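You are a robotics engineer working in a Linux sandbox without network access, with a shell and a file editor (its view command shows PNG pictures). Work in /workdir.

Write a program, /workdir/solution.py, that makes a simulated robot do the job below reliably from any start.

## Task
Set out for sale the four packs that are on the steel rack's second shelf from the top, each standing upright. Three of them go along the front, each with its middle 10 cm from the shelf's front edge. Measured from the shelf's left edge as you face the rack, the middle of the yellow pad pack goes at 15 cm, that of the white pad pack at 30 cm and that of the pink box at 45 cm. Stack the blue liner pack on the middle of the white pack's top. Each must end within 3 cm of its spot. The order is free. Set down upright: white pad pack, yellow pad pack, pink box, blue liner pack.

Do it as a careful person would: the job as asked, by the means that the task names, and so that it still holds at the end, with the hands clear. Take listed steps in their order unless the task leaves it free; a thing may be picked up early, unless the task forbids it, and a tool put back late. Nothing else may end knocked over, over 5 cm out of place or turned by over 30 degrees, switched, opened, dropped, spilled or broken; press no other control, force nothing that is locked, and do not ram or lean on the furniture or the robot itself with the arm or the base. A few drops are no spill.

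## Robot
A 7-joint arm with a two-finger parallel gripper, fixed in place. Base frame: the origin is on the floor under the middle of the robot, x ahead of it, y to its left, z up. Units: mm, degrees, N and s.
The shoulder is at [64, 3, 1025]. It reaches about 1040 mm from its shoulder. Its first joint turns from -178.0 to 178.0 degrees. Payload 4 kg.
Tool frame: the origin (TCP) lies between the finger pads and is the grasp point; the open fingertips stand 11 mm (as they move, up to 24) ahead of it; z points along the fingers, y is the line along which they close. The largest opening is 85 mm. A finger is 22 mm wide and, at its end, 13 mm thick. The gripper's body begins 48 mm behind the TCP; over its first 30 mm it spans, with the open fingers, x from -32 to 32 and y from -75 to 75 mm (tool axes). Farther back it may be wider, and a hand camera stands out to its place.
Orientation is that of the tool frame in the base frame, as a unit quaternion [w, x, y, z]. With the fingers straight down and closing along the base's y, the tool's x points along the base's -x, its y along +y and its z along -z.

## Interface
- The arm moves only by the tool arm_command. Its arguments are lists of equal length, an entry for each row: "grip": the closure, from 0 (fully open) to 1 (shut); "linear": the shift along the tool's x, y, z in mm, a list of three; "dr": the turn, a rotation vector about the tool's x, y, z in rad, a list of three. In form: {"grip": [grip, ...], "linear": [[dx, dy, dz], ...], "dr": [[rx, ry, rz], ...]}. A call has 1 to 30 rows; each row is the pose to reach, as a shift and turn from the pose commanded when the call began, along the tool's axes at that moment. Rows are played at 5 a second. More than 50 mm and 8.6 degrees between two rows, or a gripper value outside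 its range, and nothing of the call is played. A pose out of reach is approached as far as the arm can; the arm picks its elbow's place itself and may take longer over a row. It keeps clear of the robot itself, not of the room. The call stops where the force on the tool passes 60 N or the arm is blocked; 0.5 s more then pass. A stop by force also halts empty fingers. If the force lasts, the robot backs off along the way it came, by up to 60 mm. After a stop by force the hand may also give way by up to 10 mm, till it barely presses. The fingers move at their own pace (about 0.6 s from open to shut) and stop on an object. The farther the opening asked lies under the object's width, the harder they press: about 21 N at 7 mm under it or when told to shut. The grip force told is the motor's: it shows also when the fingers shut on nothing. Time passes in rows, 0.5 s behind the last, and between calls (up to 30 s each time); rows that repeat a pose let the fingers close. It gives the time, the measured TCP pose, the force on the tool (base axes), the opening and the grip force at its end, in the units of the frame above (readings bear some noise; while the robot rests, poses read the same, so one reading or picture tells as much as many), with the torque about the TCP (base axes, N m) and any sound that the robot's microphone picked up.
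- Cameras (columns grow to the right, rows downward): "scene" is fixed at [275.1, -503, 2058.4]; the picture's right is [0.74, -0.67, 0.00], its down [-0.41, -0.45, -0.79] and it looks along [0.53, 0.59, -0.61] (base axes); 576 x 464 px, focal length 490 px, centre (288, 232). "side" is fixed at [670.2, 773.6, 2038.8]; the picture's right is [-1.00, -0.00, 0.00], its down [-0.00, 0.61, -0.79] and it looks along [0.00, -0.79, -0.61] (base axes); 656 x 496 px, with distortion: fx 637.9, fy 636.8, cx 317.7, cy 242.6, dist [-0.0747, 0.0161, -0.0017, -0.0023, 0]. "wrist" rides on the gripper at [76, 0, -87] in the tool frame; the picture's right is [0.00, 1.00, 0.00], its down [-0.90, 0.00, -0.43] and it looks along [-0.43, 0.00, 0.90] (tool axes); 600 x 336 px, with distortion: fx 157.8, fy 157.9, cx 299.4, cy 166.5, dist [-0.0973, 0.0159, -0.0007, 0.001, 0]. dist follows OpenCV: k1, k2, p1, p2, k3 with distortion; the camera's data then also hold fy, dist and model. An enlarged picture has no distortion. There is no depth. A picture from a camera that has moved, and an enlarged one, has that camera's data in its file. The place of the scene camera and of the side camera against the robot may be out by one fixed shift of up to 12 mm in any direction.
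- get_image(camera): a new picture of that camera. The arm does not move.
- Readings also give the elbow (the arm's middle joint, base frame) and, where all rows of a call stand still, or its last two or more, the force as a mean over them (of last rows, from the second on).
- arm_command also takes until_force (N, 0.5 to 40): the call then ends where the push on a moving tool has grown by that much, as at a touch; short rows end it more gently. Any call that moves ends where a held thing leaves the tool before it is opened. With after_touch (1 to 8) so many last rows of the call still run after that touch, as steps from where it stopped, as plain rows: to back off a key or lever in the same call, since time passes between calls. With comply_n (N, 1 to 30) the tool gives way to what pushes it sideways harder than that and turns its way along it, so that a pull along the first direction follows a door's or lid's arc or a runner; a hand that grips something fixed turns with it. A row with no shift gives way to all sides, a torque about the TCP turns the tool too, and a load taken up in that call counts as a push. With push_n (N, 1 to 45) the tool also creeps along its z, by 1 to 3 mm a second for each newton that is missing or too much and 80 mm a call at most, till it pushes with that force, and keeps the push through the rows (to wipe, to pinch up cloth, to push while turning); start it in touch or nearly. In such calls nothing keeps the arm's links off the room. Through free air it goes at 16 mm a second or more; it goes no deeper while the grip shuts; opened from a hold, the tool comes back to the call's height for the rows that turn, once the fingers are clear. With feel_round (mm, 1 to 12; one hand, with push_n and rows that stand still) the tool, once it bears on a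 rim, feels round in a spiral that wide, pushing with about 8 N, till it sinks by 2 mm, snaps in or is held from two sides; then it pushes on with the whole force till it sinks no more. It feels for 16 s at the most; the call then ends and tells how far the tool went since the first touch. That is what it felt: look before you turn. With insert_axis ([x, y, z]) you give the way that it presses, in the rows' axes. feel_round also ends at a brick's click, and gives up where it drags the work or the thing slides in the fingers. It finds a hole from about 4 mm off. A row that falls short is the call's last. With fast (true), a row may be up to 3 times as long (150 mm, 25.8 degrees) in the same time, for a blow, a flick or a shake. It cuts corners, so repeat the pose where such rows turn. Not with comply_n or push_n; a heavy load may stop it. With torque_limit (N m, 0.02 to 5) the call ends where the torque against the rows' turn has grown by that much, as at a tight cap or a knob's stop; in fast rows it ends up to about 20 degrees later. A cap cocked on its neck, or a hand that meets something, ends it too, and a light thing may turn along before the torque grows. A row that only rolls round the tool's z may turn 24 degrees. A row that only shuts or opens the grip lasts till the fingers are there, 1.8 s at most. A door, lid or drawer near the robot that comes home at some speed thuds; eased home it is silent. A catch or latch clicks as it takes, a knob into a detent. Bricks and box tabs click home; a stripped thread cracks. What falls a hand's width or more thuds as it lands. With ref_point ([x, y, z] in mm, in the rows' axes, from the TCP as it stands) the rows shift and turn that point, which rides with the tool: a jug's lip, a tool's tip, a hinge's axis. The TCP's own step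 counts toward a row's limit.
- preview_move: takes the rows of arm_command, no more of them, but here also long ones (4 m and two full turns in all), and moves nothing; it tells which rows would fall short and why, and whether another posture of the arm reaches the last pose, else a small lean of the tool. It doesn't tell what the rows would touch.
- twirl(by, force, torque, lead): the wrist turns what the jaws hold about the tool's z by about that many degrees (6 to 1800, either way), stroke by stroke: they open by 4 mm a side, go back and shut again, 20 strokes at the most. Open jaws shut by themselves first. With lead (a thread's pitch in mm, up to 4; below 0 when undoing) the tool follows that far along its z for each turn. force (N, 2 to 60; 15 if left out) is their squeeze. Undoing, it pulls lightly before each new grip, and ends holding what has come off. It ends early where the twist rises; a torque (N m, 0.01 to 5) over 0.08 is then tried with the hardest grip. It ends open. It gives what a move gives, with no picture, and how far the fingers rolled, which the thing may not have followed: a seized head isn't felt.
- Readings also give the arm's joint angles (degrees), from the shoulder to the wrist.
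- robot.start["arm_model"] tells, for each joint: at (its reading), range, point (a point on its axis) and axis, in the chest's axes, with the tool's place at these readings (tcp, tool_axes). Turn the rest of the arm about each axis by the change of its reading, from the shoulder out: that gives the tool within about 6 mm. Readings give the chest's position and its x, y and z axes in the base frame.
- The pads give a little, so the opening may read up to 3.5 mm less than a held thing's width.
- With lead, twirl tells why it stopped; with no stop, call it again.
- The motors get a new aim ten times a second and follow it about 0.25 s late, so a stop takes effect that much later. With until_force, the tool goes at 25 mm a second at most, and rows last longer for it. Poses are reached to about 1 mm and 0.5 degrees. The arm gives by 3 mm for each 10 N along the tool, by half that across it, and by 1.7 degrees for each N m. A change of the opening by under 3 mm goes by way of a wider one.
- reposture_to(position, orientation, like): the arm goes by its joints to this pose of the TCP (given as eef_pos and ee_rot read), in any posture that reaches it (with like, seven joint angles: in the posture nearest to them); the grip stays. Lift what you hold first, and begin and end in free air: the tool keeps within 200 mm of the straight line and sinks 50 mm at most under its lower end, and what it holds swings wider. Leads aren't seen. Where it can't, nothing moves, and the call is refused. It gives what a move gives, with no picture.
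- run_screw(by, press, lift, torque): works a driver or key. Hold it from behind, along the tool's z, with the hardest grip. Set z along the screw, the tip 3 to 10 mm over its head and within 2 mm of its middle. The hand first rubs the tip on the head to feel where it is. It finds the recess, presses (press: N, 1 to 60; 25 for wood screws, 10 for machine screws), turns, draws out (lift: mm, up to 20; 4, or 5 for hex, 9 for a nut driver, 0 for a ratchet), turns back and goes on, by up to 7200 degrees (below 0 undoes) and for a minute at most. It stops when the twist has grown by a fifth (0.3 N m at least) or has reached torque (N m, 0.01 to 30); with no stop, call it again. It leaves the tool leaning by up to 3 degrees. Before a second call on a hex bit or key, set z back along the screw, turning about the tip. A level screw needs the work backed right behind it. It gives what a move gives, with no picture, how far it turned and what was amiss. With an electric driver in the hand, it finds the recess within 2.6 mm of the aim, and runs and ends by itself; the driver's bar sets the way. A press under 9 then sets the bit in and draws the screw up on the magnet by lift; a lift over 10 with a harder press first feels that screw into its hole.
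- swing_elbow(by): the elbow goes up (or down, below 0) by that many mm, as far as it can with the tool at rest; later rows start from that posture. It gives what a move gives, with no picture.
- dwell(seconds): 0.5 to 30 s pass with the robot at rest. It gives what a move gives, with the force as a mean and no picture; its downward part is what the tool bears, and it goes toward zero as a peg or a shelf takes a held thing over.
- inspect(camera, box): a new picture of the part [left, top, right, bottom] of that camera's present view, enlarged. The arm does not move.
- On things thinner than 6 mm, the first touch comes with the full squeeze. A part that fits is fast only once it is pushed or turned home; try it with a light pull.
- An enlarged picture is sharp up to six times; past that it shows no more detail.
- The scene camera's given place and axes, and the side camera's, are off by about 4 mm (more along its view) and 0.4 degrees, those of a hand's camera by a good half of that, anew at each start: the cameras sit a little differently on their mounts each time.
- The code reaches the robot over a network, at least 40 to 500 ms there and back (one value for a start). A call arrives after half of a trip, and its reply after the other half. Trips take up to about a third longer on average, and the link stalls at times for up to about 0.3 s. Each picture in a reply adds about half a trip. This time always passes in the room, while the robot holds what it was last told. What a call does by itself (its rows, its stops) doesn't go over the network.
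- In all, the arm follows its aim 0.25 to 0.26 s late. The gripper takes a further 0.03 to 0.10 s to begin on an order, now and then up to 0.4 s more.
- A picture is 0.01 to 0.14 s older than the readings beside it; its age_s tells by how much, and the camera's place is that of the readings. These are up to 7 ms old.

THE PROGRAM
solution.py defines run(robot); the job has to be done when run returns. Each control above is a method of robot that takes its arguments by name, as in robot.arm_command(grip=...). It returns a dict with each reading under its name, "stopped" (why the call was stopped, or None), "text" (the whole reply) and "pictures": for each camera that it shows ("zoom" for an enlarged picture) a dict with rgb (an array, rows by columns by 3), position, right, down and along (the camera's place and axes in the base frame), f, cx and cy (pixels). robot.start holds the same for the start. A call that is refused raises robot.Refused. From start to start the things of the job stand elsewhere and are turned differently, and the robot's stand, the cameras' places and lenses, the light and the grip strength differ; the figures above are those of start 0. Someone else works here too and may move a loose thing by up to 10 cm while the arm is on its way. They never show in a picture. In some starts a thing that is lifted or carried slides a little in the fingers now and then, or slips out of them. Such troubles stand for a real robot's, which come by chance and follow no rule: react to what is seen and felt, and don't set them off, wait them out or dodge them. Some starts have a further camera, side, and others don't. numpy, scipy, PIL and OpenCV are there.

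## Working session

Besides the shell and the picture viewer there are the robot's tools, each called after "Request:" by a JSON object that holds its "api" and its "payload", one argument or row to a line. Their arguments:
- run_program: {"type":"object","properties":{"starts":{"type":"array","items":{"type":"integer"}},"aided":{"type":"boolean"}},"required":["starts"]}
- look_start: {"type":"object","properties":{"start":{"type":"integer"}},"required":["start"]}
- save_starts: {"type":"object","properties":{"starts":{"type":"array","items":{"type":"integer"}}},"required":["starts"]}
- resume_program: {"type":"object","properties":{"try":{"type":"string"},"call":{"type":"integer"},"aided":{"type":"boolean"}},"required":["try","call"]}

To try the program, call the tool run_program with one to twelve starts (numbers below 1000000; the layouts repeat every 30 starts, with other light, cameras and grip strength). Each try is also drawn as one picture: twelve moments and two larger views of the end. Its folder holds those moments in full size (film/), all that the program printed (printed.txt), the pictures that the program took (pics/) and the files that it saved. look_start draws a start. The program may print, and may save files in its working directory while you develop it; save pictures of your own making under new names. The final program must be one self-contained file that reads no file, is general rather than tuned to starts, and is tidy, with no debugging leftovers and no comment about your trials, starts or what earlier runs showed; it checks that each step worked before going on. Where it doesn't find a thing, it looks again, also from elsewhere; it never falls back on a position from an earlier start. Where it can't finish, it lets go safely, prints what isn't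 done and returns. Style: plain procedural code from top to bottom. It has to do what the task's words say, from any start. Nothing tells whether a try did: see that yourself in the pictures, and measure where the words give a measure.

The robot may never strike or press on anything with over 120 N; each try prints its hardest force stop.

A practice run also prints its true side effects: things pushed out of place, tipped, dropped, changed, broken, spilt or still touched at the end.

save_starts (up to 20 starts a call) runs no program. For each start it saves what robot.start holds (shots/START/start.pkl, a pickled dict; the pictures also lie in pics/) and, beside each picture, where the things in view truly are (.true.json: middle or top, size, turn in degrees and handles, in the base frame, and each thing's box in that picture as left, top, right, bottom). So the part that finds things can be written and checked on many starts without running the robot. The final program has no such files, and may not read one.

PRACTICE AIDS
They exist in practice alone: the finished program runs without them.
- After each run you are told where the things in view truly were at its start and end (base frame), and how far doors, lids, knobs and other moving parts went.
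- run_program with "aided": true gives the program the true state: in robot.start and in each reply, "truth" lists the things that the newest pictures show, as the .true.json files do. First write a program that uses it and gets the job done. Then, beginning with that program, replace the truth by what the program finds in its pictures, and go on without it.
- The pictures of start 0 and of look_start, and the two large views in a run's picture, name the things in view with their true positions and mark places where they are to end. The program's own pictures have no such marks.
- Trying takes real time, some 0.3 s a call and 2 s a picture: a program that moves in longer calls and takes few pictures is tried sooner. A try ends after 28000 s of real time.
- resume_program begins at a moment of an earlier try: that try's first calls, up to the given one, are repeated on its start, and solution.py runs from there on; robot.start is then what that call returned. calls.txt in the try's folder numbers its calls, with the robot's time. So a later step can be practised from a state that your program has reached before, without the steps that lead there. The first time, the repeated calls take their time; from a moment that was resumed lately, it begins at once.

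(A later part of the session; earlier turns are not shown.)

```bash
cd /workdir/dev; cat p0_head.py p1_geometry.py
```

```text
"""Set out four packs on the steel rack's second shelf from the top.

Places are in the shelf frame: its origin is the shelf's front left corner, x runs into the
rack, y to the left and z up. A pack's pose is x, y, z of its foot and its heading; a tool pose
is x, y, z, heading and downward pitch. Units are mm, degrees and N. The argument s is the job's
state: the robot, its last reading, the rack's pose and what is known of the packs.
"""
from functools import cache
from itertools import chain, cycle, islice, permutations, product
from types import SimpleNamespace

import cv2
import numpy as np
from scipy.optimize import least_squares, minimize
from scipy.sparse.csgraph import dijkstra
from scipy.spatial.distance import cdist
from scipy.spatial.transform import Rotation

SPOT = {"yellow": (100, -150), "white": (100, -300), "pink": (100, -450)}
PARKS = list(product((100, 190, 290), range(-120, -850, -60)))  # where a pack may wait

# The packs: length, width and height of the body, its edges' radius and its end fins' length.
SIZE = {"white": (136, 68, 95), "yellow": (103, 75, 108), "pink": (85, 58, 100), "blue": (104, 57, 82)}
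ROUNDING = {"white": 16, "yellow": 18, "pink": 1, "blue": 16}
FIN = {"white": 8, "yellow": 8, "pink": 0, "blue": 7}
# Their hue and its spread in degrees, and the least strength of their colour against the shelf's.
COLOUR = {"yellow": (76, 17, 0.22), "pink": (-3, 45, 0.09), "blue": (228, 30, 0.18)}
SPHERE = np.array([np.divide(d, np.linalg.norm(d)) for d in product((-1, 0, 1), repeat=3) if any(d)])

# The rack's build.
WIDTH, DEPTH, LEVEL, STOREY, BEAM, POST = 1400, 520, 1377, 500, 50, 50
BEAM_EDGES = (-BEAM, 0, STOREY - BEAM, STOREY)
RACK_LINES = ([((0, -WIDTH, z), (0, 0, z)) for z in BEAM_EDGES]
              + [((20, -697, z), (500, -697, z)) for z in (0, 0, STOREY)]  # the seam between the panels
              + [((x, y, -300), (x, y, STOREY)) for x, y in ((0, 0), (0, 46), (POST, 0))]
              + [((POST, 0, 0), (500, 0, 0)), ((500, -WIDTH, 0), (500, 0, 0))])

# The mast on the robot's stand and its head: middle and half sizes in the base frame.
MAST = [((-55, 140, 1150), (25, 25, 400)), ((-15, 140, 1565), (60, 60, 65))]

WIDE_VIEW, NEAR_VIEW = [0, 0, 600, 336], [100, 15, 500, 239]  # parts of the hand camera's view
LEVELS = {"white": [0], "yellow": [0], "pink": [0], "blue": [0, 92]}  # the heights at which a pack may stand
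GOOD_MATCH = {"white": 0.55, "yellow": 0.8, "pink": 0.7, "blue": 0.75}  # from which a pack counts as seen
# How far under a pack's width the fingers aim; the thin blue pack folds round a finger that sinks in deep.
SQUEEZE = {"white": 23, "yellow": 20, "pink": 8, "blue": 12}
LIFT = 16  # how high packs are carried
STAND_OFF = 75  # how far back the hand waits before a grasp
BLOCKED = 400  # the cost from which a move counts as blocked


class Trouble(Exception):
    """A step that did not work."""


# ---------------------------------------------------------------- geometry

def turn_z(degrees):
    """Rotation matrices about the vertical."""
    a = np.radians(degrees)
    c, s, o = np.cos(a), np.sin(a), np.zeros_like(a)
    return np.stack([c, -s, o, s, c, o, o, o, o + 1], -1).reshape(np.shape(a) + (3, 3))


def wrap(degrees, period=360):
    return (degrees + period / 2) % period - period / 2


def to_base(s, points):
    return np.asarray(points, float) @ turn_z(s.rack[3]).T + s.rack[:3]


def to_shelf(s, points):
    return (np.asarray(points, float) - s.rack[:3]) @ turn_z(s.rack[3])


def tool_axes(poses):
    """The tool's axes (as columns) for poses x, y, z, heading, pitch; the camera is on top."""
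    a, p = np.radians(poses[..., 3]), np.radians(poses[..., 4])
    z = np.stack([np.cos(a) * np.cos(p), np.sin(a) * np.cos(p), -np.sin(p)], -1)
    y = np.stack([np.sin(a), -np.cos(a), 0 * a], -1)
    return np.stack([np.cross(y, z), y, z], -1)


def measured_axes(reading):
    return Rotation.from_quat(np.roll(reading["ee_rot"], -1)).as_matrix()


def tool_pose(s):
    z = turn_z(s.rack[3]).T @ measured_axes(s.reading)[:, 2]
    angles = np.degrees([np.arctan2(z[1], z[0]), np.arcsin(-z[2])])
    return np.r_[to_shelf(s, s.reading["eef_pos"]), angles]


def backed(poses, distance):
    """The poses drawn back along the fingers."""
    out = np.array(poses, float)
    out[..., :3] -= distance * tool_axes(out)[..., 2]
    return out


def hand_balls(opening):
    """The hand and wrist as balls x, y, z, radius in the tool frame."""
    dy = (85 - opening) / 2
    dz = np.sqrt(57.1 ** 2 - (37.6 - dy) ** 2) - 43
    knuckle = np.array([68 - dy, dz - 40])
    crank = np.array([62 - 7 * (dy / 42) ** 2, 0.57 * dy - 87])
    side = [(5, 49 - dy, dz + z, 7) for z in (4, -8, -20)] + [(7, 58 - dy, dz - 33, 8)]
    side += [(7, *(knuckle + k * (crank - knuckle)), 9) for k in (0, 0.33, 0.67, 1)]
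    side += [(12, 32 - dy / 2, dz / 2 - 57, 9), (20, 20, -62, 14), (8, 45, -88, 12)]
    balls = [(i * x, j * y, z, r) for x, y, z, r in side for i in (-1, 1) for j in (-1, 1)]
    balls += [(0, 0, z, 42) for z in range(-92, -270, -29)] + [(0, 0, -305, 58)]
    balls += [(-45, y, z, 15) for y in (-8, 8) for z in (-85, -110)]
    balls += [(83, 0, -97, 21)] + [(55, y, -148, 27) for y in (-24, 0, 24)]
    return np.array(balls, float)


def block(low, high):
    low, high = np.array(low, float), np.array(high, float)
    return (low + high) / 2, np.eye(3), (high - low) / 2, 0


def pack_block(name, pose):
    """A pack with its fins, as middle, axes, half sizes and rounding."""
    half = np.array(SIZE[name]) / 2 + [FIN[name], 0, 0]
    return pose[:3] + [0, 0, half[2]], turn_z(pose[3]), half, ROUNDING[name]


def stacked(packs):
    return "blue" in packs and packs["blue"][2] > 0


def mast_blocks(s):
    return [(to_shelf(s, c), turn_z(-s.rack[3]), np.array(h), 20) for c, h in MAST]


def fixed_blocks(s):
    """The shelf, the one above, the left post, its brace, the back wall and the robot's mast."""
    slope = Rotation.from_euler("y", 33, degrees=True).as_matrix()
    brace = np.array([200.0, 22, 98]), slope, np.array([200.0, 18, 18]), 0
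    return [block((0, -WIDTH, -1400), (DEPTH, 0, 0)),
            block((0, -WIDTH, STOREY - BEAM), (DEPTH, 0, 1000)),
            block((-3, 0, -1400), (POST, POST, 1000)), brace,
            block((DEPTH, -WIDTH, -1400), (DEPTH + 300, 600, 1000))] + mast_blocks(s)


def all_blocks(s):
    return fixed_blocks(s) + [pack_block(*item) for item in s.packs.items()]


def gaps(balls, blocks):
    """For sets of balls (sets by balls by 4), each set's least distance to each block."""
    columns = np.ascontiguousarray(balls.T, np.float32).reshape(4, -1)
    out = np.empty((len(balls), len(blocks)))
    for k, (middle, axes, half, rounding) in enumerate(blocks):
        d = np.abs(np.float32(axes.T) @ columns[:3] - np.float32(middle @ axes)[:, None])
        d -= np.float32(half - rounding)[:, None]
        inside = np.minimum(d.max(0), 0)
        distance = np.sqrt(np.square(np.maximum(d, 0)).sum(0)) + inside - columns[3]
        out[:, k] = distance.reshape(-1, len(balls)).min(0) - rounding
    return out


def carried(balls, origins, axes):
    """Balls given in a moving frame, at each of its poses."""
    centres = balls[:, :3] @ axes.swapaxes(-1, -2) + origins[:, None]
    return np.concatenate([centres, np.broadcast_to(balls[:, 3:], centres.shape[:2] + (1,))], -1)


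def link_balls(start, end, radius):
    centres = start[..., None, :] + np.linspace(0, 1, 7)[:, None] * (end - start)[..., None, :]
    return np.concatenate([centres, np.full(centres.shape[:-1] + (1,), radius)], -1)


# ---------------------------------------------------------------- the arm

def read_arm(start):
    """The arm's model in the base frame, with the lengths of its three long links."""
    model, chest = start["arm_model"], np.array(start["chest position"])
    axes = np.array(start["chest axes"], float)
    points, tcp = np.array(model["point"]) @ axes + chest, np.array(model["tcp"]) @ axes + chest
    lengths = np.linalg.norm(np.diff([points[1], points[3], points[5], tcp], axis=0), axis=1)
    shoulder = np.r_[points[0, :2], points[1, 2]]
    return SimpleNamespace(at=np.array(model["at"]), limits=np.array(model["range"]) + [4, -4],
                           points=points, axes=np.array(model["axis"]) @ axes, tcp=tcp,
                           tool=(np.array(model["tool_axes"]) @ axes).T,
                           lengths=lengths, shoulder=shoulder)


def forward(arm, joints):
    """For postures: the tool's places and axes, and each joint's point and axis."""
    joints = np.atleast_2d(joints)
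    turn, shift = np.tile(np.eye(3), (len(joints), 1, 1)), np.zeros((len(joints), 3))
    points, axes = [], []
    for i in range(7):
        points.append(turn @ arm.points[i] + shift)
        axes.append(turn @ arm.axes[i])
        step = np.radians(joints[:, i] - arm.at[i])[:, None] * arm.axes[i]
        turn = turn @ Rotation.from_rotvec(step).as_matrix()
        shift = points[-1] - turn @ arm.points[i]
    return turn @ arm.tcp + shift, turn @ arm.tool, np.stack(points, 1), np.stack(axes, 1)


def elbows(s, poses):
    """Elbow and wrist for tool poses, and the reach left. The elbow is up, and clear of the mast."""
    upper, fore, hand = s.arm.lengths
    shoulder, fingers = to_shelf(s, s.arm.shoulder), tool_axes(poses)[..., 2]
    wrist = poses[:, :3] - hand * fingers
    span = np.linalg.norm(wrist - shoulder, axis=1)
    line = (wrist - shoulder) / span[:, None]
    along = np.minimum((upper ** 2 - fore ** 2 + span ** 2) / (2 * span), upper)[:, None]
    leans = np.array([0.15, 0.35, 0.6, 1])
    out = (np.c_[-0.6 + 0 * leans, -leans, 1 + 0 * leans] @ turn_z(s.rack[3]))[:, None]
    out = out - line * np.sum(line * out, -1, keepdims=True)
    out /= np.linalg.norm(out, axis=-1, keepdims=True)
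    elbow = shoulder + line * along + out * np.sqrt(upper ** 2 - along ** 2)
    gap = gaps(link_balls(elbow, wrist, 50).reshape(-1, 7, 4), mast_blocks(s)).min(1).reshape(len(leans), -1)
    elbow = elbow[np.argmax(np.minimum(gap, 30) - 10 * leans[:, None], 0), np.arange(len(poses))]
    bend = np.degrees(np.arccos(np.clip(np.sum((wrist - elbow) * fingers, 1) / fore, -1, 1)))
    return elbow, wrist, np.minimum(upper + fore - 6 - span, 2 * (110 - bend))


def posture_for(s, pose):
    """Joint angles that give a tool pose with the elbow up, the shoulder's near their present ones."""
    place, axes = to_base(s, pose[:3]), turn_z(s.rack[3]) @ tool_axes(pose)
    elbow, now = to_base(s, elbows(s, pose[None])[0][0]), np.array(s.reading["joint angles"])

    def misfit(joints):
        tcp, tool, points, _ = forward(s.arm, joints)
        return np.r_[tcp[0] - place, 200 * (tool[0] - axes).ravel(), 0.02 * (points[0, 3] - elbow),
                     0.015 * joints[[0, 2]], 0.01 * (joints - now)[[0, 2]]]

    seeds = [[s.rack[3] / 2, -10, 0, 55, 0, 65, 0], [*now[:3].clip(-100, 100), 55, 0, 65, 0]]
    found = [least_squares(misfit, seed, bounds=s.arm.limits.T, x_scale=10) for seed in seeds]
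    return min(found, key=lambda result: result.cost).x


def room(s, poses, balls, blocks):
    """For tool poses, the least distance of hand and forearm to the blocks and the reach's end."""
    elbow, wrist, reach = elbows(s, poses)
    hand = carried(balls, poses[:, :3], tool_axes(poses))
    gap = gaps(np.concatenate([hand, link_balls(elbow, wrist, 45)], 1), blocks).min(1)
    return np.minimum(gap, np.where(reach < 0, 10 * reach, reach + 15) + 15)


def find_way(start, goal, samples, scale, gap_of, margin):
    """The shortest chain of straight moves through the samples that keeps the margin, or None.

    Near an end that has less than the margin, the way has to gain room steadily."""
    ends = gap_of(np.array([start, goal]))
    nodes = np.vstack([start, goal, samples[gap_of(samples) > min(margin, ends.min() + 3)]])
    lengths = cdist(nodes * scale, nodes * scale)
    for gain in (0.4, 0.15, 0.03):
        costs, checked = lengths + 25, set()
        for _ in range(250):
            before = dijkstra(costs, indices=0, return_predecessors=True)[1]
            if before[1] < 0:
                break
            route = [1]
            while route[0]:
                route.insert(0, before[route[0]])
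            for a, b in zip(route, route[1:]):
                if (a, b) in checked:
                    continue
                line = np.linspace(nodes[a], nodes[b], int(lengths[a, b] / 10) + 3)
                need = (ends - 1.5 + gain * cdist(line * scale, nodes[:2] * scale)).min(1)
                if np.any(gap_of(line) < np.minimum(need, margin)):
                    costs[a, b] = costs[b, a] = 0
                    costs[:, [a, b]] += 30 * (costs[:, [a, b]] > 0)  # try other samples next
                    break
                checked.add((a, b))
            else:
                return nodes[route]
    return None
```

```bash
cd /workdir/dev; cat p3_motion.py p4_plan.py
```

```text
# ---------------------------------------------------------------- moving

def move(s, poses, step=30, **options):
    """Go through tool poses in straight lines; returns why the arm stopped early, or None."""
    rows, last = [], tool_pose(s)
    for pose in np.atleast_2d(poses):
        change = pose - last
        count = max(np.linalg.norm(change[:3]) / step, np.linalg.norm(change[3:]) / (step / 6), 1)
        rows += list(np.linspace(last, pose, int(np.ceil(count)) + 1)[1:])
        last = pose
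    rows = np.array(rows + [last])
    for first in range(0, len(rows), 30):
        part = rows[first:first + 30]
        place, axes = s.aim
        shifts = (to_base(s, part[:, :3]) - place) @ axes
        wanted = turn_z(s.rack[3]) @ tool_axes(part)
        turns = Rotation.from_matrix(axes.T @ wanted).as_rotvec()
        s.reading = s.robot.arm_command(grip=[s.grip] * len(part), linear=shifts.tolist(),
                                        dr=turns.tolist(), **options)
        s.aim = to_base(s, part[-1, :3]), wanted[-1]
        if s.reading["stopped"] or np.linalg.norm(s.aim[0] - s.reading["eef_pos"]) > 6:
            s.aim = np.array(s.reading["eef_pos"]), measured_axes(s.reading)
            return s.reading["stopped"] or "the arm fell short"
    return None


def open_to(s, width):
    s.grip = 1 - width / 85
    s.reading = s.robot.arm_command(grip=[s.grip] * 2, linear=[[0, 0, 0]] * 2, dr=[[0, 0, 0]] * 2)


def holds(s):
    return s.reading["grasp_force"] > 2 and s.reading["grip_width"] > 10


def reposture(s, joints):
    place, axes = forward(s.arm, joints)[:2]
    quaternion = np.roll(Rotation.from_matrix(axes[0]).as_quat(), 1)
    try:
        s.reading = s.robot.reposture_to(position=place[0].tolist(), orientation=quaternion.tolist(),
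                                         like=joints.tolist())
    except s.robot.Refused:
        return False
    s.aim = np.array(s.reading["eef_pos"]), measured_axes(s.reading)
    return not s.reading["stopped"]


def posture_gap(s, joints):
    """How far postures stay from the rack, the mast, the room's lower things and the arm itself."""
    tcp, axes, points, _ = forward(s.arm, joints)
    tcp, points, axes = to_shelf(s, tcp), to_shelf(s, points), turn_z(s.rack[3]).T @ axes
    hand = carried(hand_balls(85), tcp, axes)
    upper = link_balls(points[:, 1], points[:, 3], 52)
    balls = np.concatenate([hand, upper, link_balls(points[:, 3], points[:, 5], 45)], 1)
    left = block((0, 0, -1400), (DEPTH, POST, 1000))
    packs = [pack_block(*item) for item in s.packs.items()] or [block((20, -WIDTH, 0), (DEPTH, 0, 110))]
    rack = np.minimum(gaps(balls, fixed_blocks(s)[:3] + [left]).min(1), gaps(balls, packs).min(1) + 15)
    own = np.linalg.norm(hand[:, ::4, None, :3] - upper[:, None, :, :3], axis=-1).min((1, 2)) - 70
    low = tcp[:, 2] + s.rack[2] - s.arm.shoulder[2] - 20
    return np.min([rack, gaps(balls, mast_blocks(s)).min(1) + 35, own, low], 0)


def elbow_drift(s, pose):
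    return np.linalg.norm(to_shelf(s, s.reading["elbow"]) - elbows(s, pose[None])[0][0])


def unfold(s, pose):
    """Bring the arm by its joints from any posture to the working posture at a tool pose."""
    goal = posture_for(s, pose)
    scale = np.array([5, 8, 5, 7, 4, 5, 1.5])
    for attempt in range(10):
        start = np.array(s.reading["joint angles"], float)
        if attempt < 3 and posture_gap(s, start)[0] < 45:
            steps = s.random.normal(size=(1000, 7)) * [35, 50, 35, 35, 20, 20, 5] / scale
            steps = np.clip(start + steps, *s.arm.limits.T) - start
            gain = sum(np.minimum(posture_gap(s, start + k * steps), 70) / k for k in (0.2, 0.5, 1))
            reposture(s, start + steps[np.argmax(gain - 0.3 * np.linalg.norm(steps * scale, axis=1))])
            continue
        share = s.random.uniform(-0.2, 1, (300, 1)).clip(0)
        spread = s.random.uniform(0.2, 1, (300, 1)) * s.random.integers(0, 2, (300, 7)) * (25 + 3 * attempt)
        samples = start + share * (goal - start) + spread * s.random.normal(size=(300, 7))
        samples[::3, 1::2] = s.random.uniform((-30, 75, 75), (10, 120, 110), (100, 3))  # arm drawn in
        way = find_way(start, goal, np.clip(samples, *s.arm.limits.T), scale,
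                       lambda joints: posture_gap(s, joints), 50)
        if way is None:
            continue
        stops = [np.linspace(a, b, int(np.linalg.norm((b - a) * scale) / 260) + 2)[1:]
                 for a, b in zip(way, way[1:])]
        if all(reposture(s, joints) for joints in np.vstack(stops)) and elbow_drift(s, pose) < 150:
            return
    raise Trouble("the arm found no way to the front of the shelf")


def travel(s, goal):
    """Take the empty hand to a tool pose, clear of the rack and the packs."""
    blocks, balls, start = all_blocks(s), hand_balls(85 * (1 - s.grip)), tool_pose(s)
    samples = np.array([backed(end, back) + [0, 0, up, 0, 0] for end in (start, goal)
                        for back in (0, 40, 90, 150, 220) for up in (0, 50, 110, 170) if back + up])
    for _ in range(4):
        way = find_way(start, goal, samples, np.array([1, 1, 1, 3, 3]),
                       lambda poses: room(s, poses, balls, blocks), 25)
        if way is not None:
            stopped = move(s, way[1:])
            if stopped:
                raise Trouble(f"the hand was stopped on its way: {stopped}")
            return
        samples = start + s.random.choice([0, 0, 0.5, 1, 1], (60, 1)) * (goal - start)
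        samples += s.random.uniform(0, 1, (60, 1)) * s.random.uniform(
            (-200, -100, -30, -25, -20), (40, 100, 180, 25, 10), (60, 5))
    raise Trouble("there is no clear way for the hand")


def look_pose(s, x, y, slant=0):
    """A tool pose from which the hand's camera sees a place on the shelf well."""
    heading, back, height, pitch = np.array(list(product(
        range(-50, 51, 10), (140, 170, 200, 240, 290), (150, 175), (0, 8, 15, 22))), float).T
    poses = np.c_[x - back * np.cos(np.radians(heading)), y - back * np.sin(np.radians(heading)),
                  height + 60 * stacked(s.packs), heading, pitch]
    spare = room(s, poses, hand_balls(85), all_blocks(s))
    ahead = to_base(s, elbows(s, poses)[1])[:, 0] - s.arm.shoulder[0]
    cost = (0.4 * np.abs(heading - slant) + 0.2 * np.abs(back - 175) - 0.2 * height - 0.6 * pitch
            + 2 * np.maximum(40 - spare, 0) + 0.15 * np.maximum(100 - ahead, 0))
    return poses[np.argmin(cost)]


def hover(s, pose):
    """Go above the packs and open the hand; by the joints if need be, or if the elbow has drifted."""
    try:
        travel(s, pose)
        drifted = elbow_drift(s, pose) > 55
    except Trouble:
        drifted = True
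    if drifted:
        unfold(s, pose)
    if s.grip:
        open_to(s, 85)


# ---------------------------------------------------------------- planning

def grasp_places(name):
    """Grasps on a pack's near end as x, z, pitch and cost: the deepest for each pitch, and a short one."""
    length, _, height = SIZE[name]
    hand, grasps = hand_balls(85), []
    for pitch in (8, 15, 22, 30, 40):
        lowest = gaps(carried(hand, np.zeros((1, 3)), tool_axes(np.array([[0, 0, 0, 0, pitch]]))),
                      [block((-500, -500, -500), (500, 500, 0))])[0, 0]
        z = max(13 - lowest, 0.6 * height)
        poses = np.array([[x, 0, z, 0, pitch] for x in np.arange(0, -length / 2, -1)])
        gap = gaps(carried(hand, poses[:, :3], tool_axes(poses)), [pack_block(name, np.zeros(4))])[:, 0]
        if z < height - 17:
            grasps.append([*poses[np.argmax(gap > (4 if FIN[name] else 9)), ::2], 0.3 * abs(pitch - 24)])
    return np.array(grasps + [[20 - length / 2, *grasps[0][1:3], 50]])


def pack_balls(name):
    """A pack's sides as balls, from its foot."""
    length, width, height = SIZE[name]
    radius = 12 + ROUNDING[name] / 4
    along = np.linspace(-1, 1, 5) * (length / 2 + FIN[name] - radius + 2)
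    across = np.array([-1, 1]) * (width / 2 - radius + 2)
    return np.array(list(product(along, across, (radius, height / 2, height - radius), [radius])))


def between(ways, count):
    """Evenly spread poses on each leg of some ways."""
    share = np.linspace(0, 1, count, endpoint=False)[:, None]
    legs = ways[:, :-1, None] * (1 - share) + ways[:, 1:, None] * share
    return np.concatenate([legs.reshape(len(ways), -1, ways.shape[-1]), ways[:, -1:]], 1)


def swept(s, poses, opening):
    """The balls of hand and forearm along each row of tool poses, and the least reach left."""
    flat = poses.reshape(-1, 5)
    elbow, wrist, reach = elbows(s, flat)
    balls = [carried(hand_balls(opening), flat[:, :3], tool_axes(flat)), link_balls(elbow, wrist, 50)]
    return np.concatenate(balls, 1).reshape(len(poses), -1, 4), reach.reshape(len(poses), -1).min(1)


def price(gap, least, blocked=3 * BLOCKED):
    """A small cost for passing close, and a large one for coming nearer than the least gap."""
    return 0.03 * (least + 20 - gap).clip(0, 20) ** 2 + np.where(gap < least, blocked + 5 * (least - gap), 0)


def pack_prices(moves, name, pose):
    """What a pack at a pose adds to the cost of each of the moves."""
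    key = name, pose.tobytes()
    if key not in moves.prices:
        moves.prices[key] = price(gaps(moves.balls, [pack_block(name, pose)])[:, 0], 4, BLOCKED)
    return moves.prices[key]


def assess(s, name, kind, hand, load, cost, **details):
    """A set of moves with what the rack adds to their costs. A pack may graze it, the hand may not."""
    hand, load = (balls - [0, 0, 0, s.slack] for balls in (hand, load))
    grazing = (8 - gaps(load, fixed_blocks(s))).clip(0).sum(1)
    cost = cost + price(gaps(hand, fixed_blocks(s)), 8).sum(1) + 7 * grazing + price(20 - grazing, 0)
    balls = np.concatenate([hand, load], 1).round().astype(np.int16, "F")
    return SimpleNamespace(name=name, kind=kind, balls=balls, cost=cost, prices={}, **details)


def transfers(s, name, start, end, headings):
    """The ways to carry a pack low over the shelf from a pose to a place, with their costs."""
    skew = {"yellow": [0], "white": [0, -5, 5, 10]}.get(name, [0, -10, 10])
    facing = [h for h in start[3] + np.array([-180, 0, 180]) if abs(h) < 105]
    x, z, pitch, awkward, picked, skew, put = np.array(
        [(*grasp, *rest) for grasp in s.grasps[name] for rest in product(facing, skew, headings)]).T
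    offsets = np.c_[x, 0 * x, z][..., None]
    pick = np.c_[start[:3] + (turn_z(picked) @ offsets)[..., 0], picked + skew, pitch]
    place = np.c_[end[:3] + (turn_z(put) @ offsets)[..., 0], put, pitch]

    # Between two levels the pack goes up or down right beside the pack that bears it.
    lift, rise = np.array([0, 0, LIFT, 0, 0]), end[2] - start[2]
    middle = [pick + k * (place - pick) for k in (1 / 3, 2 / 3)]
    if abs(rise) > 30:
        high = (place if rise > 0 else pick) + [0, 115 * np.sign((start[1] - end[1]) * rise + 1e-6), 0, 0, 0]
        middle = [high - [0, 0, abs(rise), 0, 0], high][::int(np.sign(rise))]
    carry = np.stack([pick, *middle, place], 1) + lift
    ends = np.stack([backed(pick, STAND_OFF), pick, place, backed(place, STAND_OFF)], 1)

    held = between(carry, 4 if abs(rise) > 30 else 3)
    open_hand, reach = swept(s, np.concatenate([between(ends[:, :2], 2), between(ends[:, 2:], 2)], 1), 85)
    shut_hand, more = swept(s, held, SIZE[name][1])
    turns = turn_z(held[..., 3])
    feet = held[..., :3] - (turns @ offsets[:, None])[..., 0]
    load = carried(pack_balls(name), feet.reshape(-1, 3), turns.reshape(-1, 3, 3)).reshape(len(x), -1, 4)
    cost = (60 + 0.03 * np.linalg.norm(end[:2] - start[:2]) + skew ** 2 * (0.5 if name == "white" else 0.15)
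            + awkward + 0.6 * np.abs(put - headings[0]) + price(np.minimum(reach, more), 0))
    return assess(s, name, "carry", np.concatenate([open_hand, shut_hand], 1), load, cost,
                  ways=np.concatenate([ends[:, :2], carry, ends[:, 2:]], 1),
                  ends=np.c_[np.tile(end[:3], (len(x), 1)), put])


def pushes(s, name, start):
    """The ways to turn or shift a pack with the shut fingertips, with their costs.

    The rounded packs would roll over if pushed from the side, so they are pushed on an end."""
    length, width, _ = SIZE[name]
    spots = [(i * length / 2, 0, -i * np.cos(a), np.sin(a)) for i in (-1, 1) for a in (0, -0.3, 0.3)]
    if not FIN[name]:
        spots += [(i * (length / 2 - 14), j * width / 2, 0, -j) for i in (-1, 1) for j in (-1, 1)]
    ways, tracks, costs = [], [], []
    for (x, y, nx, ny), distance in product(spots, (15, 28, 42, 58, 76)):
        spin = np.degrees((x * ny - y * nx) / (0.3 * np.hypot(length, width)) ** 2)
        track = [start]
        for _ in range(4):
            shift = turn_z(track[-1][3] + spin * distance / 8) @ [nx, ny, 0]
            track.append(track[-1] + np.r_[shift, spin] * distance / 4)
        track = np.array(track)
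        inward = turn_z(track[:, 3]) @ ([0, ny, 0] if y else [np.sign(nx), 0, 0])
        tips = track[:, :3] + turn_z(track[:, 3]) @ [x, y, 0] - 14 * inward
        tips = np.vstack([tips[0] - 30 * inward[0], tips, tips[-1] - 22 * inward[-1]])
        for heading, (pitch, z) in product(range(-70, 71, 10), ((16, 46), (22, 40), (30, 33))):
            slant = np.degrees(np.arccos((inward @ turn_z(heading)[:, 0]).clip(-1, 1))).max()
            if slant < (45 if y else 88) and not (y and z > 40) and abs(spin * distance) < 75:
                ways.append(backed(np.c_[tips + [0, 0, z], np.full((len(tips), 2), (heading, pitch))], 14))
                tracks.append(track)
                risky = y or name in ("white", "yellow")
                costs.append((120 if risky else 60) + z + 0.4 * slant + 0.3 * distance)
    ways, tracks = np.array(ways), np.array(tracks)
    hand, reach = swept(s, ways, 0)
    load = carried(pack_balls(name), tracks[:, 1:, :3].reshape(-1, 3), turn_z(tracks[:, 1:, 3].ravel()))
    load = load.reshape(len(ways), -1, 4) + [0, 0, LIFT, -6]
    cost = costs + price(reach, 0) + price(tracks[:, -1, 0] - 60, 0)
    return assess(s, name, "push", hand, load, cost, ways=ways, ends=tracks[:, -1])


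def goal_of(packs, name):
    if name != "blue":
        return np.array([*SPOT[name], 0, 0], float)
    white = packs["white"] if in_place(packs, "white") else goal_of(packs, "white")
    return white + [0, 0, SIZE["white"][2], 0]


def in_place(packs, name, tolerance=16):
    if name == "blue" and not in_place(packs, "white", tolerance):
        return False
    return np.linalg.norm((packs[name] - goal_of(packs, name))[:3]) < tolerance


def cached(s, make, name, *arrays):
    key = make, name, np.concatenate(arrays).tobytes()
    if key not in s.moves:
        s.moves[key] = make(s, name, *arrays)
    return s.moves[key]


def to_spot(s, name, start, goal):
    return transfers(s, name, start, goal, goal[3] + np.array([0, -1, 1]) * (10 if name == "blue" else 20))


def costs_among(packs, moves):
    return moves.cost + sum(pack_prices(moves, *item) for item in packs.items() if item[0] != moves.name)


def routes(s, packs, name):
    """A pack's carries to its spot, each with the cost of the push that it needs first."""
    goal = goal_of(packs, name)
    direct = cached(s, to_spot, name, packs[name], goal)
    found = [(0, direct)]
    if direct.cost.min() > BLOCKED and packs[name] is s.packs[name] and packs[name][2] == 0:
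        moves = cached(s, pushes, name, packs[name])
        costs = costs_among(packs, moves)
        for end in np.unique(moves.ends[moves.cost < BLOCKED], axis=0):
            later = cached(s, to_spot, name, end, goal)
            if later.cost.min() < BLOCKED:
                found.append((costs[np.all(moves.ends == end, 1)].min() + 150, later))
    return sorted(found, key=lambda route: route[0] + route[1].cost.min())[:3]


def outlook(s, packs):
    """The cost of taking the packs to their spots in the best order, with what is in their way."""
    goals = {name: goal_of(packs, name) for name in packs if not in_place(packs, name)}
    ways = {name: routes(s, packs, name) for name in goals}

    @cache
    def cost(name, placed):
        scene = {**packs, **{other: goals[other] for other in placed}}
        return min(first + costs_among(scene, moves).min() for first, moves in ways[name])

    orders = [order for order in permutations(goals)
              if "white" not in goals or order.index("white") < order.index("blue")]
    return min(sum(cost(name, frozenset(order[:k])) for k, name in enumerate(order)) for order in orders)


def choices(packs, moves):
    """The cheapest clear move for each distinct outcome."""
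    cost, best = costs_among(packs, moves), {}
    for k in np.argsort(cost)[:np.sum(cost < BLOCKED)]:
        best.setdefault(tuple(moves.ends[k]), SimpleNamespace(
            name=moves.name, kind=moves.kind, cost=cost[k], way=moves.ways[k], end=moves.ends[k],
            before=packs, after={**packs, moves.name: moves.ends[k]}))
    return list(best.values())


def next_steps(s, packs):
    """Moves worth trying: a pack to its spot, and the parking and pushing that help a hindered one."""
    now, steps = outlook(s, packs), []
    for name, pose in packs.items():
        if name == "white" and stacked(packs):
            continue
        if not in_place(packs, name) and (name != "blue" or in_place(packs, "white")):
            steps += choices(packs, cached(s, to_spot, name, pose, goal_of(packs, name)))[:1]
        if now < BLOCKED:
            continue
        ends = [np.array([*park, 0.0, 0]) for park in PARKS if np.linalg.norm(pose[:3] - [*park, 0]) > 30]
        ends = sorted(((outlook(s, {**packs, name: end}), end) for end in ends), key=lambda park: park[0])
        parked = (choices(packs, cached(s, transfers, name, pose, end, np.array([0, -25, 25])))
                  for left, end in ends if left < now - 100)
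        pushable = pose[2] == 0 and tuple(pose[:2]) not in PARKS and not in_place(packs, name)
        for helpers in (chain(*islice(filter(None, parked), 4)),
                        choices(packs, cached(s, pushes, name, pose)) if pushable else []):
            rated = [(outlook(s, step.after), step) for step in helpers]
            rated.sort(key=lambda pair: pair[0] + pair[1].cost)
            steps += [step for left, step in rated if left < now - 30][:2]
    return steps


def missing(packs):
    return [name for name in SIZE if not in_place(packs, name)]


def search(s):
    """Search best first for moves that set the packs out, or as many of them as can be."""
    s.moves, seen = {}, set()
    best = SimpleNamespace(steps=[], packs=dict(s.packs), spent=0, left=0)
    queue = [best]
    while queue and missing(best.packs) and len(seen) < 50:
        queue.sort(key=lambda node: -node.spent - 1.2 * node.left)
        node = queue.pop()
        key = np.round(np.array(list(node.packs.values())) / 12).astype(int).tobytes()
        if key in seen:
            continue
        seen.add(key)
        best = min(best, node, key=lambda node: (len(missing(node.packs)), node.spent))
        for step in next_steps(s, node.packs):
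            queue.append(SimpleNamespace(steps=node.steps + [step], packs=step.after,
                                         spent=node.spent + step.cost, left=outlook(s, step.after)))
    s.moves = {}
    return best


def make_plan(s):
    """The steps to take, with less room to spare where the usual margins leave no way."""
    for slack in (0, 3, 6):
        s.slack = slack
        plan = search(s)
        if not missing(plan.packs):
            break
    s.slack += 2  # a step stays good when a closer look finds its pack a little aside
    return plan.steps
```

```bash
cd /workdir/dev; cat p5_run.py; cat watch.py
```

```text
# ---------------------------------------------------------------- looking

def photograph(s, box):
    picture = s.robot.inspect(camera="wrist", box=box)["pictures"]["zoom"]
    return dict(picture, position=picture["position"] + s.mount_error @ camera_axes(picture))


def alike(pose, other):
    return np.linalg.norm((pose - other)[:3]) < 14 and abs(wrap(pose[3] - other[3], 180)) < 14


def has_moved(view, name, known, pose):
    """Whether a view speaks against a pack's known pose, and for the pose that fits it best."""
    match, share = agreement(view, name, known)
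    if match < 0.3 and share > 0.4:
        return True
    match, share = agreement(view, name, pose)
    old, new = (overlap(view, name, pack_shape(name), place)[0].sum() for place in (known, pose))
    return match > 0.8 and share > 0.65 and np.linalg.norm((pose - known)[:3]) > 15 and old < 0.85 * new


def see(s, focus=None, box=NEAR_VIEW):
    """Measure one pack from a new picture; others that are not as they were come into doubt.

    A measurement counts once it is borne out by what was expected or by an earlier sighting."""
    view = read_view(s, photograph(s, box))
    for name in SIZE:
        pose = max((locate(view, name, level) for level in LEVELS[name]), key=lambda fit: fit[1])[0]
        match, share = agreement(view, name, pose)
        covered = name == "white" and stacked(s.packs)
        clear = (match > GOOD_MATCH[name] and share > (0.25 if covered else 0.45)
                 and np.linalg.norm(pose[:3] - view["position"]) < 480)
        if name == focus and clear and any(alike(pose, earlier) for earlier in s.sightings[name]):
            expect(s, name, pose)
            s.doubt.discard(name)
            continue
        if name not in s.doubt and not (name == focus and clear):
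            if s.alarms[name] >= 2 or not has_moved(view, name, s.packs[name], pose):
                continue
            s.alarms[name] += 1
        s.doubt.add(name)
        if match > 0.45 and share > 0.2:
            s.packs[name] = pose
            s.sightings[name].append(pose)


def expect(s, name, pose):
    s.packs[name], s.sightings[name] = pose, [pose]


def hover_at(s, name, slant=0):
    hover(s, look_pose(s, *s.packs[name][:2] - [30, 0], slant))


def clear_doubts(s):
    """Look at each doubtful pack from close by, and from elsewhere if that does not settle it."""
    looks, places = dict.fromkeys(SIZE, 0), cycle((-130, -650, -400))
    while s.doubt:
        name = min(s.doubt, key=lambda name: (looks[name], list(SIZE).index(name)))
        looks[name] += 1
        if looks[name] > 11:
            raise Trouble("not found standing upright: " + ", ".join(sorted(s.doubt)))
        if name in s.packs and looks[name] % 3:
            hover_at(s, name, 0 if looks[name] == 1 else 25 * (-1) ** looks[name])
            see(s, name)
        else:
            hover(s, look_pose(s, 60, next(places)))
            see(s, box=WIDE_VIEW)


def look_for_rack(robot):
    """The rack's pose from the scene camera, or from the side camera if that one is surer."""
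    found = []
    for camera in [camera for camera in ("scene", "side") if camera in robot.start["pictures"]] * 2:
        height, width = robot.start["pictures"][camera]["rgb"].shape[:2]
        found.append(find_rack(robot.inspect(camera=camera, box=[0, 0, width, height])["pictures"]["zoom"]))
        rack, score = max(found, key=lambda pair: pair[1])
        if score > 160:
            break
    if score < 140:
        raise Trouble("the rack was not found")
    return rack


def get_ready(s):
    """Bring the hand before the shelf, and measure the rack and the hand's camera from there."""
    start, wrist = s.robot.start, s.robot.start["pictures"]["wrist"]
    s.rack = look_for_rack(s.robot)
    unfold(s, look_pose(s, 20, -450))
    pictures = []
    for y in (-450, -250):
        travel(s, look_pose(s, 70, y))
        pictures += [photograph(s, box) for box in (WIDE_VIEW, [150, 60, 450, 225])]
    s.mount_error = mount_error(start, pictures[1::2])
    for picture in pictures:
        picture["position"] = picture["position"] + s.mount_error @ camera_axes(picture)
    s.rack, score = refine_rack(s.rack, pictures)
    if score < 400:
        raise Trouble("the hand's camera does not see the rack where it was expected")
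    place = wrist["position"] + s.mount_error @ camera_axes(wrist) - start["eef_pos"]
    s.camera = place @ measured_axes(start), camera_axes(wrist) @ measured_axes(start)


# ---------------------------------------------------------------- handling the packs

def approach(s, step):
    """Go to where the hand waits before a step, and look; the step made exact, or None."""
    for attempt in range(4):
        if attempt == 0:
            hover_at(s, step.name)
        else:
            travel(s, step.way[0] if step.kind == "carry" else backed(step.way[0], 45))
        see(s, step.name)
        if s.doubt:
            return None
        start = s.packs[step.name]
        if step.kind == "push":
            moves = pushes(s, step.name, start)
        else:
            moves = transfers(s, step.name, start, step.end, step.end[3:])
        moves.cost = moves.cost + 0.5 * np.abs(moves.ways - step.way).max(1).sum(1)
        again = choices(s.packs, moves)
        if not again:
            return None
        shift, step = np.abs(again[0].way[0] - step.way[0]).max(), again[0]
        if attempt and shift < 12:
            return step
    return None


def set_down(s, place):
    """Lower the held pack till it stands."""
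    if not move(s, place + [0, 0, 4, 0, 0], step=2, until_force=5):
        move(s, place - [0, 0, 10, 0, 0], step=1, until_force=3)


def carry(s, step):
    """Grasp a pack, carry it along the step's way, set it down and draw the hand back."""
    before, pick, *path, place, _ = step.way
    move(s, before, step=10)
    if move(s, pick, step=8, until_force=6):
        move(s, before, step=10)
        raise Trouble(f"the fingers met something at the {step.name} pack")
    open_to(s, SIZE[step.name][1] - SQUEEZE[step.name])
    stopped = move(s, path, step=15) if holds(s) else "the grasp missed"
    if holds(s):
        if stopped:
            leg = np.linalg.norm(between(np.array([path]), 10)[0] - tool_pose(s), axis=1).argmin() // 10
            move(s, path[leg::-1], step=10)
        set_down(s, pick if stopped else place)
    elif not stopped:
        stopped = "it slipped out"
    here = tool_pose(s)
    expect(s, step.name, np.r_[here[:2], 0, here[3]] if stopped else step.end)
    open_to(s, 85)
    move(s, backed(here, STAND_OFF), step=10)
    if stopped:
        raise Trouble(f"the {step.name} pack did not arrive: {stopped}")


def push(s, step):
    """Turn or shift a pack with the shut fingertips."""
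    open_to(s, 0)
    stopped = move(s, step.way[:-1], step=5, until_force=6)
    move(s, backed(tool_pose(s), 15) + (step.way[-1] - step.way[-2]), step=10)
    expect(s, step.name, step.end)
    hover_at(s, step.name)
    if stopped:
        raise Trouble(f"the push on the {step.name} pack was stopped: {stopped}")


def undone(s):
    return [name for name in SIZE if name in s.doubt or "white" in s.doubt and name == "blue"
            or not in_place(s.packs, name)]


def work(s):
    """Look, plan and move a pack, until a last look finds all four on their spots."""
    see(s, box=WIDE_VIEW)
    plan = []
    for _ in range(30):
        clear_doubts(s)
        if not undone(s):
            s.doubt = set(SIZE)
            clear_doubts(s)
            if not undone(s):
                return
        if not plan or not all(alike(s.packs[name], pose) for name, pose in plan[0].before.items()):
            plan = make_plan(s)
        if not plan:
            raise Trouble("no clear move is left")
        name = plan[0].name
        try:
            step = approach(s, plan.pop(0))
            if step is None:
                plan = []
                continue
            (carry if step.kind == "carry" else push)(s, step)
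        except Trouble as trouble:
            print(f"Trying again, as {trouble}.")
        s.alarms = dict.fromkeys(SIZE, 0)
        s.doubt.add(name)
        see(s, name)


def withdraw(s):
    """Set down whatever is still held, and take the hand out of the shelf."""
    if holds(s):
        move(s, tool_pose(s) - [0, 0, 130, 0, 0], step=3, until_force=3)
        open_to(s, 85)
    hover(s, look_pose(s, 20, -300))


def run(robot):
    start = robot.start
    s = SimpleNamespace(robot=robot, reading=start, arm=read_arm(start), random=np.random.default_rng(0),
                        aim=(np.array(start["eef_pos"]), measured_axes(start)), grip=0,
                        mount_error=np.zeros(3), grasps={name: grasp_places(name) for name in SIZE},
                        packs={}, sightings={name: [] for name in SIZE}, doubt=set(SIZE),
                        alarms=dict.fromkeys(SIZE, 0))
    try:
        get_ready(s)
        try:
            work(s)
        finally:
            withdraw(s)
    except (Trouble, robot.Refused) as trouble:
        print(f"Stopping, as {trouble}.")
    print("Not on its spot: " + ", ".join(undone(s)) if undone(s) else "All four packs are set out.")
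# practice wrapper: logs truth beside the vision; the program's logic does not use it
import pickle,zlib
from devtools import true_packs,get_rack
LOG=[];EV=open('events.txt','w');W=SimpleNamespace(truth={},rack=None,last={},n=0)
np.set_printoptions(precision=0,suppress=True,linewidth=200)
def ev(*a): print(*a,file=EV,flush=True)
def _tp(things):
    P=true_packs(things,W.rack)
    if 'white' in P:
        h=P['white'][3]; P['white'][:2]-=(6 if P['white'][4]>=0 else 4)*np.array([np.cos(np.radians(h)),np.sin(np.radians(h))])
    return P
_photo=photograph
def photograph(s,box):
    g=s.robot.inspect(camera='wrist',box=box); pic=g['pictures']['zoom']
    pic=dict(pic,position=pic['position']+s.mount_error@camera_axes(pic))
    if W.rack is None and 'truth' in s.robot.start: W.rack=get_rack(s.robot.start)
    W.truth=_tp(g['truth']) if g.get('truth') else {}
    W.pic=pic; W.n+=1
    return pic
_see=see
def see(s,focus=None,box=NEAR_VIEW):
    before={k:v.copy() for k,v in s.packs.items()}
    r=_see(s,focus,box)
    out=[]
    for n,t in W.truth.items():
        if n in W.last and np.abs(W.last[n]-t).max()>2.5: out.append(f'[{n} now {t}]')
        W.last[n]=t
        if n in s.packs:
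            d=s.packs[n]-t[:4]; d[3]=wrap(d[3],180)
            out.append(f"{n[0]}{d[[0,1,3]]}{'Z!' if abs(d[2])>20 else ''}{'' if n not in before or np.any(before[n]!=s.packs[n]) else 'k'}")
    if not W.truth: out=[f'{n[0]}{p}' for n,p in s.packs.items()]
    ev(f' see#{W.n} t={s.reading["clock"]:.0f}',focus,'at',tool_pose(s),'doubt',sorted(s.doubt),' '.join(out))
    pickle.dump(dict(pic=W.pic,truth=W.truth,rack=s.rack,camera=s.camera,focus=focus,before=before,tool=tool_pose(s)),open(f'see{W.n:03d}.pkl','wb'))
    return r
_fr=find_rack
def find_rack(p):
    r=_fr(p); ev('rack',p['rgb'].shape,r[0],round(r[1])); return r
_rr=refine_rack
def refine_rack(rack,p):
    r=_rr(rack,p); ev('refined',r[0],round(r[1]),'err',r[0]-W.rack if W.rack is not None else ''); return r
_carry=carry
def carry(s,step):
    ev('CARRY',step.name,s.packs[step.name],'->',step.end,'cost',round(step.cost),'pick',step.way[1]); print('carry',step.name[0],step.end[[0,1,3]],end='; ')
    return _carry(s,step)
_push=push
def push(s,step):
    ev('PUSH',step.name,s.packs[step.name],'->',step.end,'cost',round(step.cost),'from',step.way[1],'to',step.way[-2]); print('push',step.name[0],step.end[[0,1,3]],end='; ')
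    return _push(s,step)
_move=move
def move(s,poses,step=30,**o):
    r=_move(s,poses,step,**o); g=s.reading; p=tool_pose(s)
    ev('   move',o or '','at',p,'w',g['grip_width'],g['grasp_force'],'F',g['contact_force'] if o or r else '','q',np.array(g['joint angles']),'elb',to_shelf(s,g['elbow']),to_shelf(s,g['elbow'])-elbows(s,p[None])[0][0],(r or '')[:70],g.get('sound') or '', '' if not r or o else np.atleast_2d(poses).tolist())
    return r
_open=open_to
def open_to(s,width):
    _open(s,width); g=s.reading; ev('   grip',width,'->',g['grip_width'],g['grasp_force'],'F',g['contact_force'],g['stopped'],g.get('sound') or '')
_rep=reposture
def reposture(s,j):
    q0=np.array(s.reading['joint angles']); r=_rep(s,j)
    if s.packs or not r: ev('   reposture',q0,'->',j,r,tool_pose(s),'t',s.reading['clock'])
    return r
_plan=make_plan
def make_plan(s):
    p=_plan(s)
    ev('PLAN',' '.join(f"{x.name[0]}{'' if in_place(x.after,x.name) else ':'+x.kind[0]+str(x.end[[0,1,3]])}({x.cost:.0f})" for x in p)); return p
_unf=unfold
def unfold(s,pose):
    q=np.array(s.reading['joint angles'],float); goal=posture_for(s,pose)
    ev('  UNFOLD to',pose,goal,'gaps',posture_gap(s,np.array([q,goal])),'drift',round(elbow_drift(s,pose)))
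    pickle.dump(dict(q=q,pose=pose,rack=s.rack,arm=s.arm,packs=s.packs,elbow=s.reading['elbow']),open(f'unfold{W.n:03d}.pkl','wb'))
    return _unf(s,pose)
_trav=travel
def travel(s,goal):
    try: return _trav(s,goal)
    except Trouble as e: ev('  TRAVEL failed',goal,str(e)[:60]); raise
_app=approach
def approach(s,step):
    r=_app(s,step)
    if r is None: ev('  APPROACH gave up',step.name,step.kind,step.way[1],sorted(s.doubt))
    return r
```

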